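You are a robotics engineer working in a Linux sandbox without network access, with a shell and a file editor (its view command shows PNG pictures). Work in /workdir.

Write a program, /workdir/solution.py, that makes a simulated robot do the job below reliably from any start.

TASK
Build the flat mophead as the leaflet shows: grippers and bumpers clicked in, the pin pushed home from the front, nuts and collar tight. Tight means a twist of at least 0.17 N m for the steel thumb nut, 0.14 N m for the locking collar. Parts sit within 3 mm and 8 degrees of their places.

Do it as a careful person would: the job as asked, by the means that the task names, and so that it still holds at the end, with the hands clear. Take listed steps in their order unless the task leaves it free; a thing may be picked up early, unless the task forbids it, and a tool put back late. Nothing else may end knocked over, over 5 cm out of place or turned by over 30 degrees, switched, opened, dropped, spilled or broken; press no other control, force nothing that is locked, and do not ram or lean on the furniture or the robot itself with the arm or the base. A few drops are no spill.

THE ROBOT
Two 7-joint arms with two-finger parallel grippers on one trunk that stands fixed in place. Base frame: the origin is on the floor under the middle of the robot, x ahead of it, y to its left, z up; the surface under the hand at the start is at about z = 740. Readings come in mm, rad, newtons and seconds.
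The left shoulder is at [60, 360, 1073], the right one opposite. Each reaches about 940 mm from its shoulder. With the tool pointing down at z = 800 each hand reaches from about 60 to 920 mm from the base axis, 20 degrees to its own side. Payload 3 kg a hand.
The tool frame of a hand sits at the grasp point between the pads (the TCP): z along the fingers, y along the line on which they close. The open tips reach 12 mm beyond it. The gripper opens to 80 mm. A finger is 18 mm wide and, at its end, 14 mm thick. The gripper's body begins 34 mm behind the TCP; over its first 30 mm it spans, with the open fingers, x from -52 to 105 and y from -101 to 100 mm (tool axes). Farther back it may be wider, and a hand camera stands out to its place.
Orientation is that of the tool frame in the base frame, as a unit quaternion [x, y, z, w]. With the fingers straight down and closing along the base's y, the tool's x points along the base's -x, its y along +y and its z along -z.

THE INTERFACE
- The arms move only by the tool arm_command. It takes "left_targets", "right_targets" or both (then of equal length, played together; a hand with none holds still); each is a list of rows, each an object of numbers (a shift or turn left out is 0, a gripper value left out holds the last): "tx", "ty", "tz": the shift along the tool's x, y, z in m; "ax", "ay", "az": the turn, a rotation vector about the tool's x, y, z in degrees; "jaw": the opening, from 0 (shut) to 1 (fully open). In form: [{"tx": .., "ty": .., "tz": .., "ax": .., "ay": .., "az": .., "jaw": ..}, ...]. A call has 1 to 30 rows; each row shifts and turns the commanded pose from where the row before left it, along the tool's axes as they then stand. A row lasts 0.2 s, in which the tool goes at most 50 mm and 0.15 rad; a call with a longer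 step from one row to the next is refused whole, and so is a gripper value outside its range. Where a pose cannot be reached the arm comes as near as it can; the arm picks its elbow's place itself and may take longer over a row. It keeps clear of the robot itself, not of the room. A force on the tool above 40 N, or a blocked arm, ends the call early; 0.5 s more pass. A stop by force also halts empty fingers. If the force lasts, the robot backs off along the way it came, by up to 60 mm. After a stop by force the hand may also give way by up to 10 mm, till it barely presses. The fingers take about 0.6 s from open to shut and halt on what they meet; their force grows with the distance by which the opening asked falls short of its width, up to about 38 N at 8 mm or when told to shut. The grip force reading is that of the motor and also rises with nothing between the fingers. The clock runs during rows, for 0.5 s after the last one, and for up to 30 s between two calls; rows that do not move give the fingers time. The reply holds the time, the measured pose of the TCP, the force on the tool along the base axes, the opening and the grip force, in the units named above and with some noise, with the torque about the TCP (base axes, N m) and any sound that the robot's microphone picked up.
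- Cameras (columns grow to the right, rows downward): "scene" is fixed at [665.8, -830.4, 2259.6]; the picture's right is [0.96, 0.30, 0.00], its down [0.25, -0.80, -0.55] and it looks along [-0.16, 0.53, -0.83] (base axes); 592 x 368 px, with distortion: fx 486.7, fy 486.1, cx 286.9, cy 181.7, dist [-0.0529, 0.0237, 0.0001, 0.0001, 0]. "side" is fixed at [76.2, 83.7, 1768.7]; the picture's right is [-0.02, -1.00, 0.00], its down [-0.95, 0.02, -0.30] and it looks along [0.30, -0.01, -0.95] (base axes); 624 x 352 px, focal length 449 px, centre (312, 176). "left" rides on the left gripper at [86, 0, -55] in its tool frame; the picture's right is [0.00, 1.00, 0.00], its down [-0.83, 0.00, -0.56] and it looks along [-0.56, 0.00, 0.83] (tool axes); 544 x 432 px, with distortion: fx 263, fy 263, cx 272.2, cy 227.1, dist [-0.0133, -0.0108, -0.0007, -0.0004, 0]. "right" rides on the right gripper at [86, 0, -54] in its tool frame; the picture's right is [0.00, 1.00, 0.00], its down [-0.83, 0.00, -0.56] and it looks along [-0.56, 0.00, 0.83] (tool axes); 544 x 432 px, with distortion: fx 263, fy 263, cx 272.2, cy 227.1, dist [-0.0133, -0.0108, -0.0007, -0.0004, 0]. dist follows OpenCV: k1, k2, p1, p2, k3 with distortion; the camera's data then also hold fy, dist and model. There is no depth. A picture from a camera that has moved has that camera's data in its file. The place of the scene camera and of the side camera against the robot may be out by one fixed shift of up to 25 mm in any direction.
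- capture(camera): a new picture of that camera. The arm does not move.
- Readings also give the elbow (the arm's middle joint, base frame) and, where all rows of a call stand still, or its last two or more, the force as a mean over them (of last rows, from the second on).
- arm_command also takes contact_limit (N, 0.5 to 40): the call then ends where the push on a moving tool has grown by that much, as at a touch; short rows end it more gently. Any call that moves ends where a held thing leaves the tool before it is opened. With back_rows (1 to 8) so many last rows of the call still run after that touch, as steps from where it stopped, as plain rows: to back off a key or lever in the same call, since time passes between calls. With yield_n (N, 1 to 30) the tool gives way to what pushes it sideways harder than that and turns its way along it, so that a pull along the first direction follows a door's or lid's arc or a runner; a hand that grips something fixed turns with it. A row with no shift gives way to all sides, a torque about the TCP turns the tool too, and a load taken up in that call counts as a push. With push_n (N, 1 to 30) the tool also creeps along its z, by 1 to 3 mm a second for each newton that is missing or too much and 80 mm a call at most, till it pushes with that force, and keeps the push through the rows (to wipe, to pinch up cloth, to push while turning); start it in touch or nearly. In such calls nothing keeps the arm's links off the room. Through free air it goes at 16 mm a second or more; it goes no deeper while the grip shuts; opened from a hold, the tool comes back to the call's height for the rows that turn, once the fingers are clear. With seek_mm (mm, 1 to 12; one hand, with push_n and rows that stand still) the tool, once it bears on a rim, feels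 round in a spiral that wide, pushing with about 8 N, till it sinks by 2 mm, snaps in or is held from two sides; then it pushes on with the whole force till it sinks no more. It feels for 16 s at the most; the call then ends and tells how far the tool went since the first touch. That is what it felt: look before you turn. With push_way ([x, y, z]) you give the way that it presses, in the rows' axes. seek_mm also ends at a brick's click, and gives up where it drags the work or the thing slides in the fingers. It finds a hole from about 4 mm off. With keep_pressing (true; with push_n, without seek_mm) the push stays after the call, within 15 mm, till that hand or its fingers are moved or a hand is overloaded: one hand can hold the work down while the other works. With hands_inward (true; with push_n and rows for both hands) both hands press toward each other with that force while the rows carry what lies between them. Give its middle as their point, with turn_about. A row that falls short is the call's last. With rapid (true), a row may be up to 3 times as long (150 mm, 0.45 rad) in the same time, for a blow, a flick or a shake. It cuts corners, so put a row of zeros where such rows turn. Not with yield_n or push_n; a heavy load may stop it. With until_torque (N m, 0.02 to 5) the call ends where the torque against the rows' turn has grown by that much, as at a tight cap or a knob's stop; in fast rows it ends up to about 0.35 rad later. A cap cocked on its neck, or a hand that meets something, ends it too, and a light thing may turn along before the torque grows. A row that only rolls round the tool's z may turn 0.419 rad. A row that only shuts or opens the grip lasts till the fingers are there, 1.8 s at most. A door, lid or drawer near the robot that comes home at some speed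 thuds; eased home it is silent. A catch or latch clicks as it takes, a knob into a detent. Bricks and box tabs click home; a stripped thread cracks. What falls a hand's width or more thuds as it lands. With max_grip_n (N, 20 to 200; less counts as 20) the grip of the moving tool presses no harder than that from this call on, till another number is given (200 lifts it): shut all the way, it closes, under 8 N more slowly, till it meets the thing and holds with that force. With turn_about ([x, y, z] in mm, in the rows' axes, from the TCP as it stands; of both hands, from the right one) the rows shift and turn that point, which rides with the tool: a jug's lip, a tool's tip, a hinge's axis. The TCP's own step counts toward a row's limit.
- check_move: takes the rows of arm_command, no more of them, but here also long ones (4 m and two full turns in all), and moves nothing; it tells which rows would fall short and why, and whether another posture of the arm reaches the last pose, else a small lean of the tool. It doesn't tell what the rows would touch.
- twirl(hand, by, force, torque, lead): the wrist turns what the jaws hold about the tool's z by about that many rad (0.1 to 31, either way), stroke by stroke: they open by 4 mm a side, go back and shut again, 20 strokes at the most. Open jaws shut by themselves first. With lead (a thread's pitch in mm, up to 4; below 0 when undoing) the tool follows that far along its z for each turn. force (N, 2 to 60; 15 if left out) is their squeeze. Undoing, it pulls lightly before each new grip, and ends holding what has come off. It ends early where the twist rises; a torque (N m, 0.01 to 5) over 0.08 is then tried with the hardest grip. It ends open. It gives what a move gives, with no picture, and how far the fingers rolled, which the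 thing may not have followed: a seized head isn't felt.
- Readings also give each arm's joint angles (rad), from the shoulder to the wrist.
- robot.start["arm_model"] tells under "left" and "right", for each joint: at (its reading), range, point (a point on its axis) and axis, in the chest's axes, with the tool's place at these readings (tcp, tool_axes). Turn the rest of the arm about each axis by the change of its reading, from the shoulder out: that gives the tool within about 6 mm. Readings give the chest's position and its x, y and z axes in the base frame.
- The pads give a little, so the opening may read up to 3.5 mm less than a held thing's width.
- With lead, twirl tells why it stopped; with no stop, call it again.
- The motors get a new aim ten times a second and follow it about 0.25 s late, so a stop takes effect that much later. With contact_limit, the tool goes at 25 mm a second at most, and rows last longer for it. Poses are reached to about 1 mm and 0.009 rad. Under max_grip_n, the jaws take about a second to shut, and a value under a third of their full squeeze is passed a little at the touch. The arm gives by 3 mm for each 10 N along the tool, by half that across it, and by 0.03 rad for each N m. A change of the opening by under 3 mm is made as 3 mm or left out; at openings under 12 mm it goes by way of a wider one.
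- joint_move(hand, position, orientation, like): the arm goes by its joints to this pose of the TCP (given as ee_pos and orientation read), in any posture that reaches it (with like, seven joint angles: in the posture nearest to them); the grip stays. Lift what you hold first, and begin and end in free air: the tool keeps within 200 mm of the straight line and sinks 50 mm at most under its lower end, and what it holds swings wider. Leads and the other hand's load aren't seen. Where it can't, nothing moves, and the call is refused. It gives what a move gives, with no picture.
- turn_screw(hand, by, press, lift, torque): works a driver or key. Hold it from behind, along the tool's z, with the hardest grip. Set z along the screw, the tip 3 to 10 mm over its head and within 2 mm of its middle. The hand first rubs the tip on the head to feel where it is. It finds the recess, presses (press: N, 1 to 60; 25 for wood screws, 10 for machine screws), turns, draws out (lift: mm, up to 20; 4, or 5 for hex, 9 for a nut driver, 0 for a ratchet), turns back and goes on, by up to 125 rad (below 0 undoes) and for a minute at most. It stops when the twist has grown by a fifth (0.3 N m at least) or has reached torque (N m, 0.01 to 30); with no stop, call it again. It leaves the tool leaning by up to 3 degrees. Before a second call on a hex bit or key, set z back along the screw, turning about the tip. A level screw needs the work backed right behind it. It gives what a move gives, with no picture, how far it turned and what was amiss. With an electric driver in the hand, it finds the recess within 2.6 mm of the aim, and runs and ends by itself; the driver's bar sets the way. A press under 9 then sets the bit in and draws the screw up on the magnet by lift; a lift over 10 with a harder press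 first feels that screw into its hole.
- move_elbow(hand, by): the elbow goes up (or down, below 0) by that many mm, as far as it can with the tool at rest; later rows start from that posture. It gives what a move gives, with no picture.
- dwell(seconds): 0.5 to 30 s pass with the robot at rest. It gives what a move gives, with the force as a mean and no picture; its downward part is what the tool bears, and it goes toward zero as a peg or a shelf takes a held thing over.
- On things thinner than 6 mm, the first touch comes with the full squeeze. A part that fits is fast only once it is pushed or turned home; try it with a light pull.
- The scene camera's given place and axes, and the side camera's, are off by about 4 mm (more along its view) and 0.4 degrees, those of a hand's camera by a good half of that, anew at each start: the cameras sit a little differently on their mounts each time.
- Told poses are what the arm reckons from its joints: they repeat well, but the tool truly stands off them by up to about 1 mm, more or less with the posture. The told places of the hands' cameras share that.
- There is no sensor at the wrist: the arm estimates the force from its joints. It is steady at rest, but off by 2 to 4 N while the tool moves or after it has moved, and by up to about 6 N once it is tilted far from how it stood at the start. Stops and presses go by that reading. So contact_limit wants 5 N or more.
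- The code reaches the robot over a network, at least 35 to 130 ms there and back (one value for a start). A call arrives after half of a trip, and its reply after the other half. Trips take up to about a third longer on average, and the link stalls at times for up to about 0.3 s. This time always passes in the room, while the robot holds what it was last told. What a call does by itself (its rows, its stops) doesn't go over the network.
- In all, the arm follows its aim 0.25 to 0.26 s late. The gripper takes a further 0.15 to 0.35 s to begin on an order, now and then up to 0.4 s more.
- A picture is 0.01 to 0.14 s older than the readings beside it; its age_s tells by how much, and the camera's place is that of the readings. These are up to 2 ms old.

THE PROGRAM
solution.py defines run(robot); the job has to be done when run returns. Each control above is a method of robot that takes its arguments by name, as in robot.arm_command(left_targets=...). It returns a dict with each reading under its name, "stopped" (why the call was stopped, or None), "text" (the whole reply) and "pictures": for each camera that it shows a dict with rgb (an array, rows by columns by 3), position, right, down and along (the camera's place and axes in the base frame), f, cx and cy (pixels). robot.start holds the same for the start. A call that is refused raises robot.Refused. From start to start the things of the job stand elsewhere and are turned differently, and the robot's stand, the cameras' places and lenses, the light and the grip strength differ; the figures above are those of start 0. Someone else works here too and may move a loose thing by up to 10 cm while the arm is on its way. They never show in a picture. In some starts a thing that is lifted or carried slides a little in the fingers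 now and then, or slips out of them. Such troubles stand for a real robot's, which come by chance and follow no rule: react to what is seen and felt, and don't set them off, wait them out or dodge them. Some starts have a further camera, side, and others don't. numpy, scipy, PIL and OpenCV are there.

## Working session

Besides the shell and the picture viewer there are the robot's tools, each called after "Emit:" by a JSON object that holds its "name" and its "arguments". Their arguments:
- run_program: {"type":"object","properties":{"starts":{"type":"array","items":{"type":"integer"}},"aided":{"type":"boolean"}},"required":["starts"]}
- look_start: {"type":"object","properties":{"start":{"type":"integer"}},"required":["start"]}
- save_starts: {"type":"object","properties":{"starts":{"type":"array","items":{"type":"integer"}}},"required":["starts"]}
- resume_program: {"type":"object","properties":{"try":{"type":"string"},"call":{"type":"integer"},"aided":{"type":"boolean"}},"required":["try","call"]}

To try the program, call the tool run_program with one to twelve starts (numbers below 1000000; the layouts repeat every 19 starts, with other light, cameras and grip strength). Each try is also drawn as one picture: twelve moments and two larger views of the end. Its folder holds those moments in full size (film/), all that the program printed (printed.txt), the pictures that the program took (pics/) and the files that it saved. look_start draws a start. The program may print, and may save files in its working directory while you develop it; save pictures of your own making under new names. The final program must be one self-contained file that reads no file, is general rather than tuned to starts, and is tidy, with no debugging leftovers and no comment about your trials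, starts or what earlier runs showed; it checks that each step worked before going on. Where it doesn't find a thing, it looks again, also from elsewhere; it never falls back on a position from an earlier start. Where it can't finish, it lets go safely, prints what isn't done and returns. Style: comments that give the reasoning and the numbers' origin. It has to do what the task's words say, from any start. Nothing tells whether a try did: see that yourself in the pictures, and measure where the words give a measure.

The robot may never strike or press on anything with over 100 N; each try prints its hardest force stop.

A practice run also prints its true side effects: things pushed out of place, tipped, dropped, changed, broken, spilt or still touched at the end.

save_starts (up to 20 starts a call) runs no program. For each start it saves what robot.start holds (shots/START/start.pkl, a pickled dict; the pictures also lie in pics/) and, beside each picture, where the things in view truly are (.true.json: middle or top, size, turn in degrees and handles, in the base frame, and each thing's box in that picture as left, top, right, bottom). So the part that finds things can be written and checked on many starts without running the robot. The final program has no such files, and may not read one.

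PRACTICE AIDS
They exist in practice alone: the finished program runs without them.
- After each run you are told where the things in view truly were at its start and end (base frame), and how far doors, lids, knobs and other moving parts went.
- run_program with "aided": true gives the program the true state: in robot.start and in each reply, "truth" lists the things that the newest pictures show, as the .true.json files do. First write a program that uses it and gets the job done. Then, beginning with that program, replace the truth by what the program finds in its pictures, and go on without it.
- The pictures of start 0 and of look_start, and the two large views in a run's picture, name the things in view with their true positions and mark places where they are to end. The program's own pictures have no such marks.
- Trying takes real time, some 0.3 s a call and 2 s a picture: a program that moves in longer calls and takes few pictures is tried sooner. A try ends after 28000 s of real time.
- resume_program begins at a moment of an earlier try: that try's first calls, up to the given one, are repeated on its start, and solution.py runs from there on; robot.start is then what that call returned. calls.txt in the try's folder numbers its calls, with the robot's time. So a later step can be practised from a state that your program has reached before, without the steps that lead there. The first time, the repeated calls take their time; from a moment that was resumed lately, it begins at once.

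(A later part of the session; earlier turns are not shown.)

Emit:
{"name": "run_program", "arguments": {"starts": [40,41,42,43,44,46,47,48,50,51,53,54], "aided": true}}

```text
start 40: the program ran to its end; ended at 1190 s after 593 calls; force stops 1, the hardest at 40 N; side effects: none; picture: runs/033_start40/film.png
truly, at the start (base frame, mm): bare mop frame middle [550.0, 40.0, 766.0], turned -95.0 degrees; saddle clamp middle [657.0, 34.0, 748.0], turned 179.0 degrees; saddle clamp middle [439.0, 187.0, 748.0], turned -173.0 degrees; swivel fork middle [732.0, 433.0, 762.0], turned 161.0 degrees; pole socket middle [504.0, -379.0, 788.0], turned 18.0 degrees; pivot pin middle [429.0, -13.0, 748.0], turned 40.0 degrees; cloth gripper middle [602.0, 413.0, 747.0], turned 100.0 degrees; cloth gripper middle [468.0, 366.0, 747.0], turned 102.0 degrees; cloth gripper middle [449.0, 312.0, 747.0], turned 65.0 degrees; cloth gripper middle [532.0, 368.0, 747.0], turned 83.0 degrees; end bumper middle [680.0, 299.0, 748.0], turned 93.0 degrees; steel thumb nut middle [478.0, -198.0, 747.0], turned 55.0 degrees; end bumper middle [679.0, -251.0, 748.0], turned -113.0 degrees; steel thumb nut middle [417.0, -291.0, 747.0], turned 124.0 degrees; locking collar middle [655.0, -75.0, 751.0], turned 88.0 degrees; pin rest middle [426.0, 5.0, 747.0], turned -98.0 degrees
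truly, at the end (base frame, mm): bare mop frame middle [551.0, 37.0, 766.0], turned -95.0 degrees; saddle clamp middle [556.0, 89.0, 766.0], turned 85.0 degrees; saddle clamp middle [547.0, -15.0, 766.0], turned -95.0 degrees; swivel fork middle [551.0, 37.0, 772.0], turned 85.0 degrees; pole socket middle [551.0, 37.0, 816.0], turned 85.0 degrees; pivot pin middle [544.0, 38.0, 784.0], turned -94.0 degrees; cloth gripper middle [537.0, 162.0, 758.0], turned 156.0 degrees; cloth gripper middle [518.0, -85.0, 757.0], turned 117.0 degrees; cloth gripper middle [565.0, -89.0, 758.0], turned 60.0 degrees; cloth gripper middle [585.0, 159.0, 758.0], turned 78.0 degrees; end bumper middle [565.0, 212.0, 758.0], turned 86.0 degrees; steel thumb nut middle [546.0, -27.0, 781.0], turned 64.0 degrees; end bumper middle [537.0, -139.0, 758.0], turned -94.0 degrees; steel thumb nut middle [556.0, 101.0, 781.0], turned 115.0 degrees; locking collar middle [551.0, 37.0, 857.0], turned 85.0 degrees; socket stand middle [570.0, -230.0, 751.0], turned -90.0 degrees
[56] Trouble: the left hand was held up: stopped (left hand): the held thing left the tool; the commanded pose is now the measured one.
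[90] Trouble: the left hand was held up: stopped in row 2 (left hand): the held thing left the tool; the commanded pose is now the measured one.
[367] Trouble: the thumb nut has shifted far in the fingers.
[371] slide nut [0.1 0.  3.3] [-0.15 -1.   -0.01]
[469] slide socket [1.4  0.07 0.02] [ 0.77 -0.97 -0.78]
[497] slide pin [-2.88  0.06  2.49] [ 0.07 -2.8  -0.68]
[593] The mophead is built.
[593] cpu 66 pics 139

start 41: the program ran to its end; ended at 970 s after 491 calls; force stops 2, the hardest at 40 N; side effects: head pin is still touched; picture: runs/033_start41/film.png
truly, at the start (base frame, mm): bare mop frame middle [519.0, 4.0, 766.0], turned -94.0 degrees; saddle clamp middle [660.0, 43.0, 748.0], turned 8.0 degrees; saddle clamp middle [426.0, -296.0, 748.0], turned 72.0 degrees; swivel fork middle [633.0, 207.0, 762.0], turned 26.0 degrees; pole socket middle [389.0, -149.0, 788.0], turned 42.0 degrees; pivot pin middle [403.0, 126.0, 751.0], turned -66.0 degrees; cloth gripper middle [403.0, 226.0, 747.0], turned 74.0 degrees; cloth gripper middle [397.0, 314.0, 747.0], turned 78.0 degrees; cloth gripper middle [592.0, 325.0, 747.0], turned 121.0 degrees; cloth gripper middle [469.0, 248.0, 747.0], turned 87.0 degrees; end bumper middle [644.0, 267.0, 748.0], turned -92.0 degrees; steel thumb nut middle [427.0, -215.0, 747.0], turned 110.0 degrees; end bumper middle [645.0, -206.0, 748.0], turned -45.0 degrees; steel thumb nut middle [535.0, -360.0, 747.0], turned -32.0 degrees; locking collar middle [675.0, -44.0, 751.0], turned 82.0 degrees; leaflet middle [817.0, 16.0, 873.0], turned -89.0 degrees
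truly, at the end (base frame, mm): bare mop frame middle [516.0, 2.0, 766.0], turned -93.0 degrees; saddle clamp middle [513.0, -50.0, 766.0], turned -94.0 degrees; saddle clamp middle [519.0, 53.0, 766.0], turned 87.0 degrees; swivel fork middle [516.0, 3.0, 772.0], turned -93.0 degrees; pole socket middle [516.0, 3.0, 816.0], turned 87.0 degrees; pivot pin middle [359.0, -31.0, 901.0], turned -131.0 degrees; cloth gripper middle [485.0, -120.0, 758.0], turned -4.0 degrees; cloth gripper middle [533.0, -123.0, 758.0], turned -66.0 degrees; cloth gripper middle [499.0, 128.0, 758.0], turned 119.0 degrees; cloth gripper middle [547.0, 125.0, 758.0], turned 99.0 degrees; end bumper middle [526.0, 178.0, 758.0], turned -93.0 degrees; steel thumb nut middle [520.0, 66.0, 781.0], turned 89.0 degrees; end bumper middle [506.0, -173.0, 758.0], turned 87.0 degrees; steel thumb nut middle [513.0, -62.0, 781.0], turned -7.0 degrees; locking collar middle [675.0, -44.0, 751.0], turned 82.0 degrees; pin rest middle [402.0, 126.0, 747.0], turned -65.0 degrees
[96] Trouble: the cloth gripper is not where it was.
[253] slide clamp [-0.26 -0.04  2.51] [0.08 0.68 0.12]
[442] Trouble: the right hand was held up: stopped (right hand): the held thing left the tool; the commanded pose is now the measured one.
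[489] Trouble: joint_move was refused: it found no way there; nothing moved.
[490] Trouble: there is no free place for the pin.
[491] The hands are not clear: there is no free place for the pin.
[491] Not done: pin 1 of 1, collar 1 of 1, the last check of the pin.
[491] cpu 52 pics 115

start 42: the program ran to its end; ended at 599 s after 345 calls; force stops 0; side effects: head nut on the floor; picture: runs/033_start42/film.png
truly, at the start (base frame, mm): bare mop frame middle [610.0, 23.0, 766.0], turned -89.0 degrees; saddle clamp middle [456.0, 106.0, 748.0], turned 41.0 degrees; saddle clamp middle [482.0, -134.0, 748.0], turned 78.0 degrees; swivel fork middle [746.0, 56.0, 762.0], turned -29.0 degrees; pole socket middle [583.0, -206.0, 788.0], turned 163.0 degrees; pivot pin middle [478.0, -54.0, 747.0], turned 78.0 degrees; cloth gripper middle [509.0, 205.0, 747.0], turned -133.0 degrees; cloth gripper middle [545.0, 271.0, 747.0], turned 99.0 degrees; cloth gripper middle [627.0, 359.0, 747.0], turned -82.0 degrees; cloth gripper middle [605.0, 276.0, 747.0], turned 89.0 degrees; end bumper middle [712.0, 330.0, 748.0], turned -57.0 degrees; steel thumb nut middle [491.0, -210.0, 747.0], turned 117.0 degrees; end bumper middle [726.0, -226.0, 748.0], turned -69.0 degrees; steel thumb nut middle [443.0, -264.0, 747.0], turned -156.0 degrees; locking collar middle [750.0, -105.0, 751.0], turned -65.0 degrees; socket stand middle [620.0, -280.0, 751.0], turned -90.0 degrees
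truly, at the end (base frame, mm): bare mop frame middle [611.0, 23.0, 766.0], turned -90.0 degrees; saddle clamp middle [611.0, -29.0, 766.0], turned -90.0 degrees; saddle clamp middle [610.0, 75.0, 766.0], turned 90.0 degrees; swivel fork middle [611.0, 23.0, 772.0], turned -90.0 degrees; pole socket middle [583.0, -206.0, 788.0], turned 163.0 degrees; pivot pin middle [478.0, -54.0, 747.0], turned 78.0 degrees; cloth gripper middle [586.0, 147.0, 758.0], turned -120.0 degrees; cloth gripper middle [635.0, -101.0, 758.0], turned 24.0 degrees; cloth gripper middle [634.0, 147.0, 758.0], turned -81.0 degrees; cloth gripper middle [587.0, -101.0, 758.0], turned 89.0 degrees; end bumper middle [609.0, 199.0, 758.0], turned -90.0 degrees; steel thumb nut middle [611.0, -41.0, 781.0], turned 146.0 degrees; end bumper middle [612.0, -153.0, 758.0], turned 91.0 degrees; steel thumb nut middle [317.0, -91.0, 13.0], turned -145.0 degrees; locking collar middle [750.0, -105.0, 751.0], turned -65.0 degrees; socket stand middle [620.0, -280.0, 751.0], turned -90.0 degrees
[305] Trouble: the right hand was held up: stopped (right hand): the held thing left the tool; the commanded pose is now the measured one.
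[329] Trouble: the part was not found, or no hand can get at it.
[345] Trouble: the part was not found, or no hand can get at it.
[345] Not done: thumb nut 2 of 2, socket 1 of 1, pin 1 of 1, collar 1 of 1, the last check of the pin.
[345] cpu 40 pics 89

start 43: the program ran to its end; ended at 1050 s after 496 calls; force stops 0; side effects: none; picture: runs/033_start43/film.png
truly, at the start (base frame, mm): bare mop frame middle [613.0, 61.0, 766.0], turned -92.0 degrees; saddle clamp middle [468.0, 412.0, 748.0], turned 139.0 degrees; saddle clamp middle [481.0, -280.0, 748.0], turned -17.0 degrees; swivel fork middle [732.0, 227.0, 762.0], turned -8.0 degrees; pole socket middle [733.0, -129.0, 788.0], turned -104.0 degrees; pivot pin middle [511.0, 119.0, 751.0], turned -91.0 degrees; cloth gripper middle [461.0, 290.0, 747.0], turned -166.0 degrees; cloth gripper middle [447.0, 228.0, 747.0], turned 109.0 degrees; cloth gripper middle [675.0, 404.0, 747.0], turned -99.0 degrees; cloth gripper middle [516.0, 206.0, 747.0], turned 125.0 degrees; end bumper middle [708.0, 312.0, 748.0], turned -79.0 degrees; steel thumb nut middle [545.0, -191.0, 747.0], turned -27.0 degrees; end bumper middle [732.0, -234.0, 748.0], turned -62.0 degrees; steel thumb nut middle [487.0, -160.0, 747.0], turned 120.0 degrees; locking collar middle [729.0, 28.0, 751.0], turned 80.0 degrees; socket stand middle [620.0, -230.0, 751.0], turned -90.0 degrees
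truly, at the end (base frame, mm): bare mop frame middle [614.0, 59.0, 766.0], turned -90.0 degrees; saddle clamp middle [615.0, 111.0, 766.0], turned 90.0 degrees; saddle clamp middle [615.0, 7.0, 766.0], turned -90.0 degrees; swivel fork middle [615.0, 59.0, 772.0], turned -90.0 degrees; pole socket middle [615.0, 59.0, 816.0], turned -90.0 degrees; pivot pin middle [607.0, 59.0, 784.0], turned -91.0 degrees; cloth gripper middle [638.0, -65.0, 758.0], turned -149.0 degrees; cloth gripper middle [590.0, -65.0, 758.0], turned 124.0 degrees; cloth gripper middle [591.0, 183.0, 758.0], turned -99.0 degrees; cloth gripper middle [639.0, 183.0, 758.0], turned 141.0 degrees; end bumper middle [615.0, 235.0, 758.0], turned -90.0 degrees; steel thumb nut middle [615.0, 123.0, 781.0], turned -2.0 degrees; end bumper middle [614.0, -117.0, 758.0], turned -90.0 degrees; steel thumb nut middle [614.0, -5.0, 781.0], turned 133.0 degrees; locking collar middle [615.0, 59.0, 857.0], turned -25.0 degrees; socket stand middle [620.0, -230.0, 751.0], turned -90.0 degrees
[165] slide bumper [-0.1  -0.1   0.54] [0.18 0.87 0.21]
[496] The mophead is built.
[496] cpu 36 pics 104

start 44: the program ran to its end; ended at 1076 s after 490 calls; force stops 0; side effects: none; picture: runs/033_start44/film.png
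truly, at the start (base frame, mm): bare mop frame middle [665.0, 126.0, 766.0], turned -81.0 degrees; saddle clamp middle [804.0, 206.0, 748.0], turned 10.0 degrees; saddle clamp middle [576.0, -192.0, 748.0], turned 36.0 degrees; swivel fork middle [531.0, 262.0, 762.0], turned 126.0 degrees; pole socket middle [693.0, -330.0, 788.0], turned -44.0 degrees; pivot pin middle [505.0, 60.0, 747.0], turned -117.0 degrees; cloth gripper middle [544.0, 473.0, 747.0], turned 74.0 degrees; cloth gripper middle [497.0, 387.0, 747.0], turned 54.0 degrees; cloth gripper middle [605.0, 435.0, 747.0], turned 110.0 degrees; cloth gripper middle [651.0, 370.0, 747.0], turned 105.0 degrees; end bumper middle [753.0, 404.0, 748.0], turned -100.0 degrees; steel thumb nut middle [527.0, -74.0, 747.0], turned 88.0 degrees; end bumper middle [784.0, -163.0, 748.0], turned 148.0 degrees; steel thumb nut middle [646.0, -260.0, 747.0], turned -142.0 degrees; locking collar middle [808.0, 90.0, 751.0], turned 113.0 degrees; pin rest middle [542.0, 110.0, 747.0], turned -90.0 degrees
truly, at the end (base frame, mm): bare mop frame middle [666.0, 122.0, 766.0], turned -81.0 degrees; saddle clamp middle [674.0, 71.0, 766.0], turned -81.0 degrees; saddle clamp middle [658.0, 173.0, 766.0], turned 99.0 degrees; swivel fork middle [666.0, 122.0, 772.0], turned 99.0 degrees; pole socket middle [666.0, 122.0, 816.0], turned -81.0 degrees; pivot pin middle [659.0, 121.0, 784.0], turned -80.0 degrees; cloth gripper middle [623.0, 241.0, 758.0], turned 67.0 degrees; cloth gripper middle [710.0, 4.0, 758.0], turned 62.0 degrees; cloth gripper middle [662.0, -4.0, 758.0], turned 108.0 degrees; cloth gripper middle [670.0, 248.0, 758.0], turned 113.0 degrees; end bumper middle [638.0, 296.0, 758.0], turned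 -81.0 degrees; steel thumb nut middle [676.0, 59.0, 781.0], turned 81.0 degrees; end bumper middle [694.0, -52.0, 758.0], turned 99.0 degrees; steel thumb nut middle [656.0, 185.0, 781.0], turned -47.0 degrees; locking collar middle [666.0, 122.0, 857.0], turned 48.0 degrees; pin rest middle [542.0, 110.0, 747.0], turned -90.0 degrees
[80] slide gripper [0.15 0.04 3.6 ] [-0.02  1.28 -0.  ]
[412] slide pin [-0.26 -1.26  0.47] [ 0.27 -0.3  -0.13]
[490] The mophead is built.
[490] cpu 34 pics 104

start 46: the program ran to its end; ended at 1087 s after 496 calls; force stops 1, the hardest at 40 N; side effects: none; picture: runs/033_start46/film.png
truly, at the start (base frame, mm): bare mop frame middle [615.0, 56.0, 766.0], turned -85.0 degrees; saddle clamp middle [488.0, 155.0, 748.0], turned -80.0 degrees; saddle clamp middle [755.0, 115.0, 748.0], turned -167.0 degrees; swivel fork middle [766.0, 222.0, 762.0], turned 116.0 degrees; pole socket middle [599.0, -389.0, 788.0], turned -129.0 degrees; pivot pin middle [499.0, 1.0, 747.0], turned 129.0 degrees; cloth gripper middle [535.0, 380.0, 747.0], turned 81.0 degrees; cloth gripper middle [473.0, 353.0, 747.0], turned 80.0 degrees; cloth gripper middle [739.0, 408.0, 747.0], turned -18.0 degrees; cloth gripper middle [568.0, 284.0, 747.0], turned 64.0 degrees; end bumper middle [758.0, 351.0, 748.0], turned -79.0 degrees; steel thumb nut middle [462.0, -204.0, 747.0], turned 55.0 degrees; end bumper middle [712.0, -253.0, 748.0], turned -104.0 degrees; steel thumb nut middle [542.0, -241.0, 747.0], turned -119.0 degrees; locking collar middle [747.0, 5.0, 751.0], turned 76.0 degrees; pin rest middle [492.0, 60.0, 747.0], turned -90.0 degrees
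truly, at the end (base frame, mm): bare mop frame middle [615.0, 57.0, 766.0], turned -84.0 degrees; saddle clamp middle [620.0, 5.0, 766.0], turned -84.0 degrees; saddle clamp middle [610.0, 108.0, 766.0], turned 96.0 degrees; swivel fork middle [616.0, 57.0, 772.0], turned 96.0 degrees; pole socket middle [616.0, 57.0, 816.0], turned -84.0 degrees; pivot pin middle [608.0, 56.0, 784.0], turned -84.0 degrees; cloth gripper middle [651.0, -64.0, 758.0], turned 72.0 degrees; cloth gripper middle [604.0, -69.0, 758.0], turned 86.0 degrees; cloth gripper middle [627.0, 183.0, 758.0], turned -11.0 degrees; cloth gripper middle [579.0, 178.0, 758.0], turned 84.0 degrees; end bumper middle [598.0, 232.0, 758.0], turned -84.0 degrees; steel thumb nut middle [622.0, -7.0, 781.0], turned 72.0 degrees; end bumper middle [633.0, -118.0, 758.0], turned -84.0 degrees; steel thumb nut middle [609.0, 121.0, 781.0], turned -86.0 degrees; locking collar middle [616.0, 57.0, 857.0], turned 36.0 degrees; socket stand middle [620.0, -230.0, 751.0], turned -90.0 degrees
[419] slide pin [-0.18 -1.3   0.31] [ 0.39  0.05 -0.22]
[496] The mophead is built.
[496] cpu 31 pics 106

start 47: the program ran to its end; ended at 1086 s after 511 calls; force stops 0; side effects: none; picture: runs/033_start47/film.png
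truly, at the start (base frame, mm): bare mop frame middle [552.0, 10.0, 766.0], turned -90.0 degrees; saddle clamp middle [411.0, 160.0, 748.0], turned -124.0 degrees; saddle clamp middle [419.0, -56.0, 748.0], turned 9.0 degrees; swivel fork middle [570.0, 420.0, 762.0], turned -28.0 degrees; pole socket middle [449.0, -137.0, 788.0], turned -21.0 degrees; pivot pin middle [426.0, 37.0, 748.0], turned -23.0 degrees; cloth gripper middle [433.0, 345.0, 747.0], turned 63.0 degrees; cloth gripper middle [446.0, 270.0, 747.0], turned 88.0 degrees; cloth gripper middle [498.0, 347.0, 747.0], turned 92.0 degrees; cloth gripper middle [577.0, 257.0, 747.0], turned -10.0 degrees; end bumper middle [663.0, 204.0, 748.0], turned -126.0 degrees; steel thumb nut middle [500.0, -265.0, 747.0], turned 76.0 degrees; end bumper middle [680.0, -290.0, 748.0], turned -68.0 degrees; steel thumb nut middle [453.0, -310.0, 747.0], turned 114.0 degrees; locking collar middle [669.0, -99.0, 751.0], turned -134.0 degrees; pin rest middle [406.0, 60.0, 747.0], turned -83.0 degrees
truly, at the end (base frame, mm): bare mop frame middle [549.0, 11.0, 766.0], turned -90.0 degrees; saddle clamp middle [549.0, 63.0, 766.0], turned 89.0 degrees; saddle clamp middle [549.0, -40.0, 766.0], turned -91.0 degrees; swivel fork middle [550.0, 11.0, 772.0], turned 90.0 degrees; pole socket middle [550.0, 11.0, 816.0], turned -92.0 degrees; pivot pin middle [543.0, 11.0, 783.0], turned -90.0 degrees; cloth gripper middle [524.0, -113.0, 758.0], turned -29.0 degrees; cloth gripper middle [572.0, -113.0, 758.0], turned 103.0 degrees; cloth gripper middle [526.0, 135.0, 758.0], turned 59.0 degrees; cloth gripper middle [574.0, 135.0, 758.0], turned 5.0 degrees; end bumper middle [550.0, 187.0, 758.0], turned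 -90.0 degrees; steel thumb nut middle [549.0, -53.0, 781.0], turned 119.0 degrees; end bumper middle [548.0, -165.0, 758.0], turned 89.0 degrees; steel thumb nut middle [550.0, 75.0, 781.0], turned 148.0 degrees; locking collar middle [550.0, 11.0, 857.0], turned 178.0 degrees; socket stand middle [570.0, -280.0, 751.0], turned -90.0 degrees
[392] slide socket [ 0.57  0.23 -0.77] [ 0.26 -0.97  0.31]
[511] The mophead is built.
[511] cpu 32 pics 108

start 48: the program ran to its end; ended at 1112 s after 523 calls; force stops 1, the hardest at 40 N; side effects: none; picture: runs/033_start48/film.png
truly, at the start (base frame, mm): bare mop frame middle [585.0, 36.0, 766.0], turned -90.0 degrees; saddle clamp middle [456.0, 208.0, 748.0], turned -14.0 degrees; saddle clamp middle [448.0, -125.0, 748.0], turned -107.0 degrees; swivel fork middle [459.0, 295.0, 762.0], turned -70.0 degrees; pole socket middle [708.0, 46.0, 788.0], turned 76.0 degrees; pivot pin middle [478.0, 1.0, 748.0], turned -167.0 degrees; cloth gripper middle [593.0, 389.0, 747.0], turned 94.0 degrees; cloth gripper middle [528.0, 275.0, 747.0], turned 96.0 degrees; cloth gripper middle [668.0, 213.0, 747.0], turned 73.0 degrees; cloth gripper middle [622.0, 289.0, 747.0], turned 91.0 degrees; end bumper middle [782.0, 257.0, 748.0], turned -68.0 degrees; steel thumb nut middle [456.0, -257.0, 747.0], turned 144.0 degrees; end bumper middle [740.0, -207.0, 748.0], turned -90.0 degrees; steel thumb nut middle [540.0, -242.0, 747.0], turned 33.0 degrees; locking collar middle [696.0, -83.0, 751.0], turned -51.0 degrees; pin rest middle [488.0, 39.0, 747.0], turned -72.0 degrees
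truly, at the end (base frame, mm): bare mop frame middle [586.0, 37.0, 766.0], turned -90.0 degrees; saddle clamp middle [587.0, 88.0, 766.0], turned 89.0 degrees; saddle clamp middle [586.0, -14.0, 766.0], turned -90.0 degrees; swivel fork middle [587.0, 37.0, 772.0], turned -90.0 degrees; pole socket middle [587.0, 37.0, 816.0], turned 89.0 degrees; pivot pin middle [579.0, 37.0, 784.0], turned -91.0 degrees; cloth gripper middle [611.0, 161.0, 758.0], turned 94.0 degrees; cloth gripper middle [563.0, 161.0, 758.0], turned 111.0 degrees; cloth gripper middle [562.0, -87.0, 758.0], turned 58.0 degrees; cloth gripper middle [610.0, -87.0, 758.0], turned 91.0 degrees; end bumper middle [587.0, 213.0, 758.0], turned -90.0 degrees; steel thumb nut middle [586.0, 101.0, 781.0], turned 156.0 degrees; end bumper middle [586.0, -139.0, 758.0], turned -90.0 degrees; steel thumb nut middle [586.0, -27.0, 781.0], turned 55.0 degrees; locking collar middle [587.0, 37.0, 857.0], turned -51.0 degrees; socket stand middle [620.0, -280.0, 751.0], turned -90.0 degrees
[430] slide pin [ 2.47 -0.29 -2.05] [ 0.09  3.77 -0.26]
[523] The mophead is built.
[523] cpu 33 pics 110

start 50: the program ran to its end; ended at 1078 s after 518 calls; force stops 1, the hardest at 40 N; side effects: none; picture: runs/033_start50/film.png
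truly, at the start (base frame, mm): bare mop frame middle [522.0, -10.0, 766.0], turned -91.0 degrees; saddle clamp middle [464.0, 411.0, 748.0], turned -77.0 degrees; saddle clamp middle [354.0, 135.0, 748.0], turned 90.0 degrees; swivel fork middle [414.0, 125.0, 762.0], turned -112.0 degrees; pole socket middle [334.0, -74.0, 788.0], turned -136.0 degrees; pivot pin middle [403.0, -10.0, 751.0], turned -88.0 degrees; cloth gripper middle [370.0, 208.0, 747.0], turned 110.0 degrees; cloth gripper middle [394.0, 276.0, 747.0], turned 51.0 degrees; cloth gripper middle [625.0, 252.0, 747.0], turned 82.0 degrees; cloth gripper middle [516.0, 325.0, 747.0], turned 96.0 degrees; end bumper middle [679.0, 327.0, 748.0], turned 3.0 degrees; steel thumb nut middle [336.0, -171.0, 747.0], turned 88.0 degrees; end bumper middle [697.0, -272.0, 748.0], turned -97.0 degrees; steel thumb nut middle [461.0, -345.0, 747.0], turned 22.0 degrees; locking collar middle [626.0, -65.0, 751.0], turned 104.0 degrees; leaflet middle [804.0, -5.0, 873.0], turned -87.0 degrees
truly, at the end (base frame, mm): bare mop frame middle [522.0, -10.0, 766.0], turned -90.0 degrees; saddle clamp middle [521.0, 42.0, 766.0], turned 90.0 degrees; saddle clamp middle [522.0, -61.0, 766.0], turned -90.0 degrees; swivel fork middle [522.0, -10.0, 772.0], turned -90.0 degrees; pole socket middle [522.0, -9.0, 816.0], turned -90.0 degrees; pivot pin middle [515.0, -9.0, 784.0], turned -90.0 degrees; cloth gripper middle [546.0, -134.0, 758.0], turned 51.0 degrees; cloth gripper middle [498.0, -134.0, 758.0], turned -23.0 degrees; cloth gripper middle [498.0, 114.0, 758.0], turned 46.0 degrees; cloth gripper middle [546.0, 114.0, 758.0], turned 97.0 degrees; end bumper middle [521.0, 166.0, 758.0], turned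 90.0 degrees; steel thumb nut middle [522.0, 54.0, 781.0], turned -154.0 degrees; end bumper middle [522.0, -186.0, 758.0], turned -90.0 degrees; steel thumb nut middle [522.0, -74.0, 781.0], turned 51.0 degrees; locking collar middle [522.0, -9.0, 857.0], turned 0.0 degrees; socket stand middle [520.0, -280.0, 751.0], turned -90.0 degrees
[50] Trouble: the cloth gripper is not where it was.
[442] slide pin [-0.92 -0.54  1.36] [ 0.11 -7.01 -0.05]
[518] The mophead is built.
[518] cpu 50 pics 114

start 51: the program ran to its end; ended at 1049 s after 502 calls; force stops 0; side effects: none; picture: runs/033_start51/film.png
truly, at the start (base frame, mm): bare mop frame middle [599.0, -12.0, 766.0], turned -94.0 degrees; saddle clamp middle [479.0, 151.0, 748.0], turned 82.0 degrees; saddle clamp middle [652.0, -389.0, 748.0], turned -151.0 degrees; swivel fork middle [714.0, 72.0, 762.0], turned 112.0 degrees; pole socket middle [475.0, -314.0, 788.0], turned 11.0 degrees; pivot pin middle [506.0, -44.0, 747.0], turned -6.0 degrees; cloth gripper middle [546.0, 386.0, 747.0], turned 81.0 degrees; cloth gripper middle [578.0, 217.0, 747.0], turned 70.0 degrees; cloth gripper middle [473.0, 321.0, 747.0], turned 123.0 degrees; cloth gripper middle [602.0, 343.0, 747.0], turned 98.0 degrees; end bumper middle [699.0, 289.0, 748.0], turned -125.0 degrees; steel thumb nut middle [503.0, -142.0, 747.0], turned -110.0 degrees; end bumper middle [797.0, -262.0, 748.0], turned -74.0 degrees; steel thumb nut middle [545.0, -342.0, 747.0], turned 113.0 degrees; locking collar middle [702.0, -100.0, 751.0], turned 52.0 degrees; socket stand middle [620.0, -280.0, 751.0], turned -90.0 degrees
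truly, at the end (base frame, mm): bare mop frame middle [601.0, -11.0, 766.0], turned -93.0 degrees; saddle clamp middle [604.0, 41.0, 766.0], turned 86.0 degrees; saddle clamp middle [598.0, -63.0, 766.0], turned -93.0 degrees; swivel fork middle [601.0, -11.0, 772.0], turned 87.0 degrees; pole socket middle [601.0, -11.0, 816.0], turned 87.0 degrees; pivot pin middle [594.0, -11.0, 784.0], turned -93.0 degrees; cloth gripper middle [570.0, -134.0, 758.0], turned 77.0 degrees; cloth gripper middle [632.0, 111.0, 758.0], turned 81.0 degrees; cloth gripper middle [617.0, -137.0, 758.0], turned 128.0 degrees; cloth gripper middle [584.0, 114.0, 758.0], turned 95.0 degrees; end bumper middle [611.0, 164.0, 758.0], turned -93.0 degrees; steel thumb nut middle [597.0, -75.0, 781.0], turned -56.0 degrees; end bumper middle [590.0, -187.0, 758.0], turned -94.0 degrees; steel thumb nut middle [605.0, 52.0, 781.0], turned 62.0 degrees; locking collar middle [601.0, -11.0, 857.0], turned 93.0 degrees; socket stand middle [620.0, -280.0, 751.0], turned -90.0 degrees
[502] The mophead is built.
[502] cpu 32 pics 104

start 53: the program ran to its end; ended at 1105 s after 527 calls; force stops 0; side effects: none; picture: runs/033_start53/film.png
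truly, at the start (base frame, mm): bare mop frame middle [649.0, 88.0, 766.0], turned -95.0 degrees; saddle clamp middle [726.0, 422.0, 748.0], turned -155.0 degrees; saddle clamp middle [579.0, -151.0, 748.0], turned -9.0 degrees; swivel fork middle [516.0, -24.0, 762.0], turned -60.0 degrees; pole socket middle [811.0, -142.0, 788.0], turned -15.0 degrees; pivot pin middle [511.0, 131.0, 751.0], turned -124.0 degrees; cloth gripper middle [705.0, 326.0, 747.0], turned -88.0 degrees; cloth gripper middle [520.0, 335.0, 747.0], turned 15.0 degrees; cloth gripper middle [615.0, 383.0, 747.0], turned 101.0 degrees; cloth gripper middle [749.0, 260.0, 747.0], turned 79.0 degrees; end bumper middle [802.0, 347.0, 748.0], turned -72.0 degrees; steel thumb nut middle [682.0, -144.0, 747.0], turned 55.0 degrees; end bumper middle [759.0, -265.0, 748.0], turned -96.0 degrees; steel thumb nut middle [553.0, -282.0, 747.0], turned -2.0 degrees; locking collar middle [754.0, -55.0, 751.0], turned 55.0 degrees; socket stand middle [670.0, -230.0, 751.0], turned -90.0 degrees
truly, at the end (base frame, mm): bare mop frame middle [647.0, 82.0, 766.0], turned -94.0 degrees; saddle clamp middle [644.0, 30.0, 766.0], turned -94.0 degrees; saddle clamp middle [651.0, 133.0, 766.0], turned 86.0 degrees; swivel fork middle [647.0, 82.0, 772.0], turned -94.0 degrees; pole socket middle [647.0, 82.0, 816.0], turned 86.0 degrees; pivot pin middle [640.0, 82.0, 784.0], turned -94.0 degrees; cloth gripper middle [615.0, -41.0, 758.0], turned -92.0 degrees; cloth gripper middle [632.0, 207.0, 758.0], turned 10.0 degrees; cloth gripper middle [679.0, 204.0, 758.0], turned 97.0 degrees; cloth gripper middle [663.0, -44.0, 758.0], turned 46.0 degrees; end bumper middle [659.0, 257.0, 758.0],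 turned -94.0 degrees; steel thumb nut middle [651.0, 145.0, 781.0], turned 2.0 degrees; end bumper middle [635.0, -94.0, 758.0], turned -94.0 degrees; steel thumb nut middle [643.0, 18.0, 781.0], turned 7.0 degrees; locking collar middle [647.0, 82.0, 857.0], turned 74.0 degrees; pin rest middle [510.0, 131.0, 747.0], turned -124.0 degrees
[203] slide clamp [-0.16 -0.03  2.13] [-0.01 -2.13  0.19]
[225] slide clamp [ 0.23 -0.1   0.66] [ 0.05 -6.6  -0.04]
[227] slide clamp [-0.9   0.33  1.25] [ 0.07  2.77 -0.29]
[393] Trouble: the left hand was held up: stopped in row 1 (left hand): the held thing left the tool; the commanded pose is now the measured one.
[527] The mophead is built.
[527] cpu 39 pics 115

start 54: the program ran to its end; ended at 930 s after 468 calls; force stops 0; side effects: head pin is still touched; picture: runs/033_start54/film.png
truly, at the start (base frame, mm): bare mop frame middle [624.0, 92.0, 766.0], turned -80.0 degrees; saddle clamp middle [793.0, 446.0, 748.0], turned 168.0 degrees; saddle clamp middle [480.0, -82.0, 748.0], turned 22.0 degrees; swivel fork middle [755.0, 150.0, 762.0], turned 76.0 degrees; pole socket middle [720.0, -343.0, 788.0], turned -102.0 degrees; pivot pin middle [477.0, 70.0, 748.0], turned -45.0 degrees; cloth gripper middle [477.0, 311.0, 747.0], turned 73.0 degrees; cloth gripper middle [466.0, 230.0, 747.0], turned 91.0 degrees; cloth gripper middle [530.0, 399.0, 747.0], turned 103.0 degrees; cloth gripper middle [607.0, 360.0, 747.0], turned 117.0 degrees; end bumper middle [697.0, 359.0, 748.0], turned -84.0 degrees; steel thumb nut middle [548.0, -224.0, 747.0], turned 75.0 degrees; end bumper middle [743.0, -223.0, 748.0], turned -47.0 degrees; steel thumb nut middle [568.0, -341.0, 747.0],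 turned 38.0 degrees; locking collar middle [758.0, -1.0, 751.0], turned 84.0 degrees; socket stand middle [620.0, -230.0, 751.0], turned -90.0 degrees
truly, at the end (base frame, mm): bare mop frame middle [623.0, 90.0, 766.0], turned -80.0 degrees; saddle clamp middle [614.0, 140.0, 766.0], turned 100.0 degrees; saddle clamp middle [631.0, 40.0, 766.0], turned -80.0 degrees; swivel fork middle [622.0, 89.0, 772.0], turned 100.0 degrees; pole socket middle [623.0, 90.0, 816.0], turned -81.0 degrees; pivot pin middle [458.0, 19.0, 900.0], turned 46.0 degrees; cloth gripper middle [668.0, -28.0, 758.0], turned 84.0 degrees; cloth gripper middle [625.0, 216.0, 758.0], turned 115.0 degrees; cloth gripper middle [577.0, 208.0, 758.0], turned 113.0 degrees; cloth gripper middle [620.0, -36.0, 758.0], turned 111.0 degrees; end bumper middle [592.0, 263.0, 758.0], turned -80.0 degrees; steel thumb nut middle [611.0, 153.0, 781.0], turned 128.0 degrees; end bumper middle [653.0, -83.0, 758.0], turned -80.0 degrees; steel thumb nut middle [634.0, 27.0, 781.0], turned 78.0 degrees; locking collar middle [758.0, -1.0, 751.0], turned 84.0 degrees; pin rest middle [493.0, 101.0, 747.0], turned -90.0 degrees
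[317] slide nut [ 0.85 -0.08  1.  ] [0.1  1.87 0.  ]
[392] slide socket [0.43 0.09 0.03] [ 0.04 -3.61  0.4 ]
[415] Trouble: the free spot is taken.
[466] Trouble: joint_move was refused: it found no way there; nothing moved.
[467] Trouble: there is no free place for the pin.
[468] The hands are not clear: there is no free place for the pin.
[468] Not done: pin 1 of 1, collar 1 of 1, the last check of the pin.
[468] cpu 32 pics 103
```

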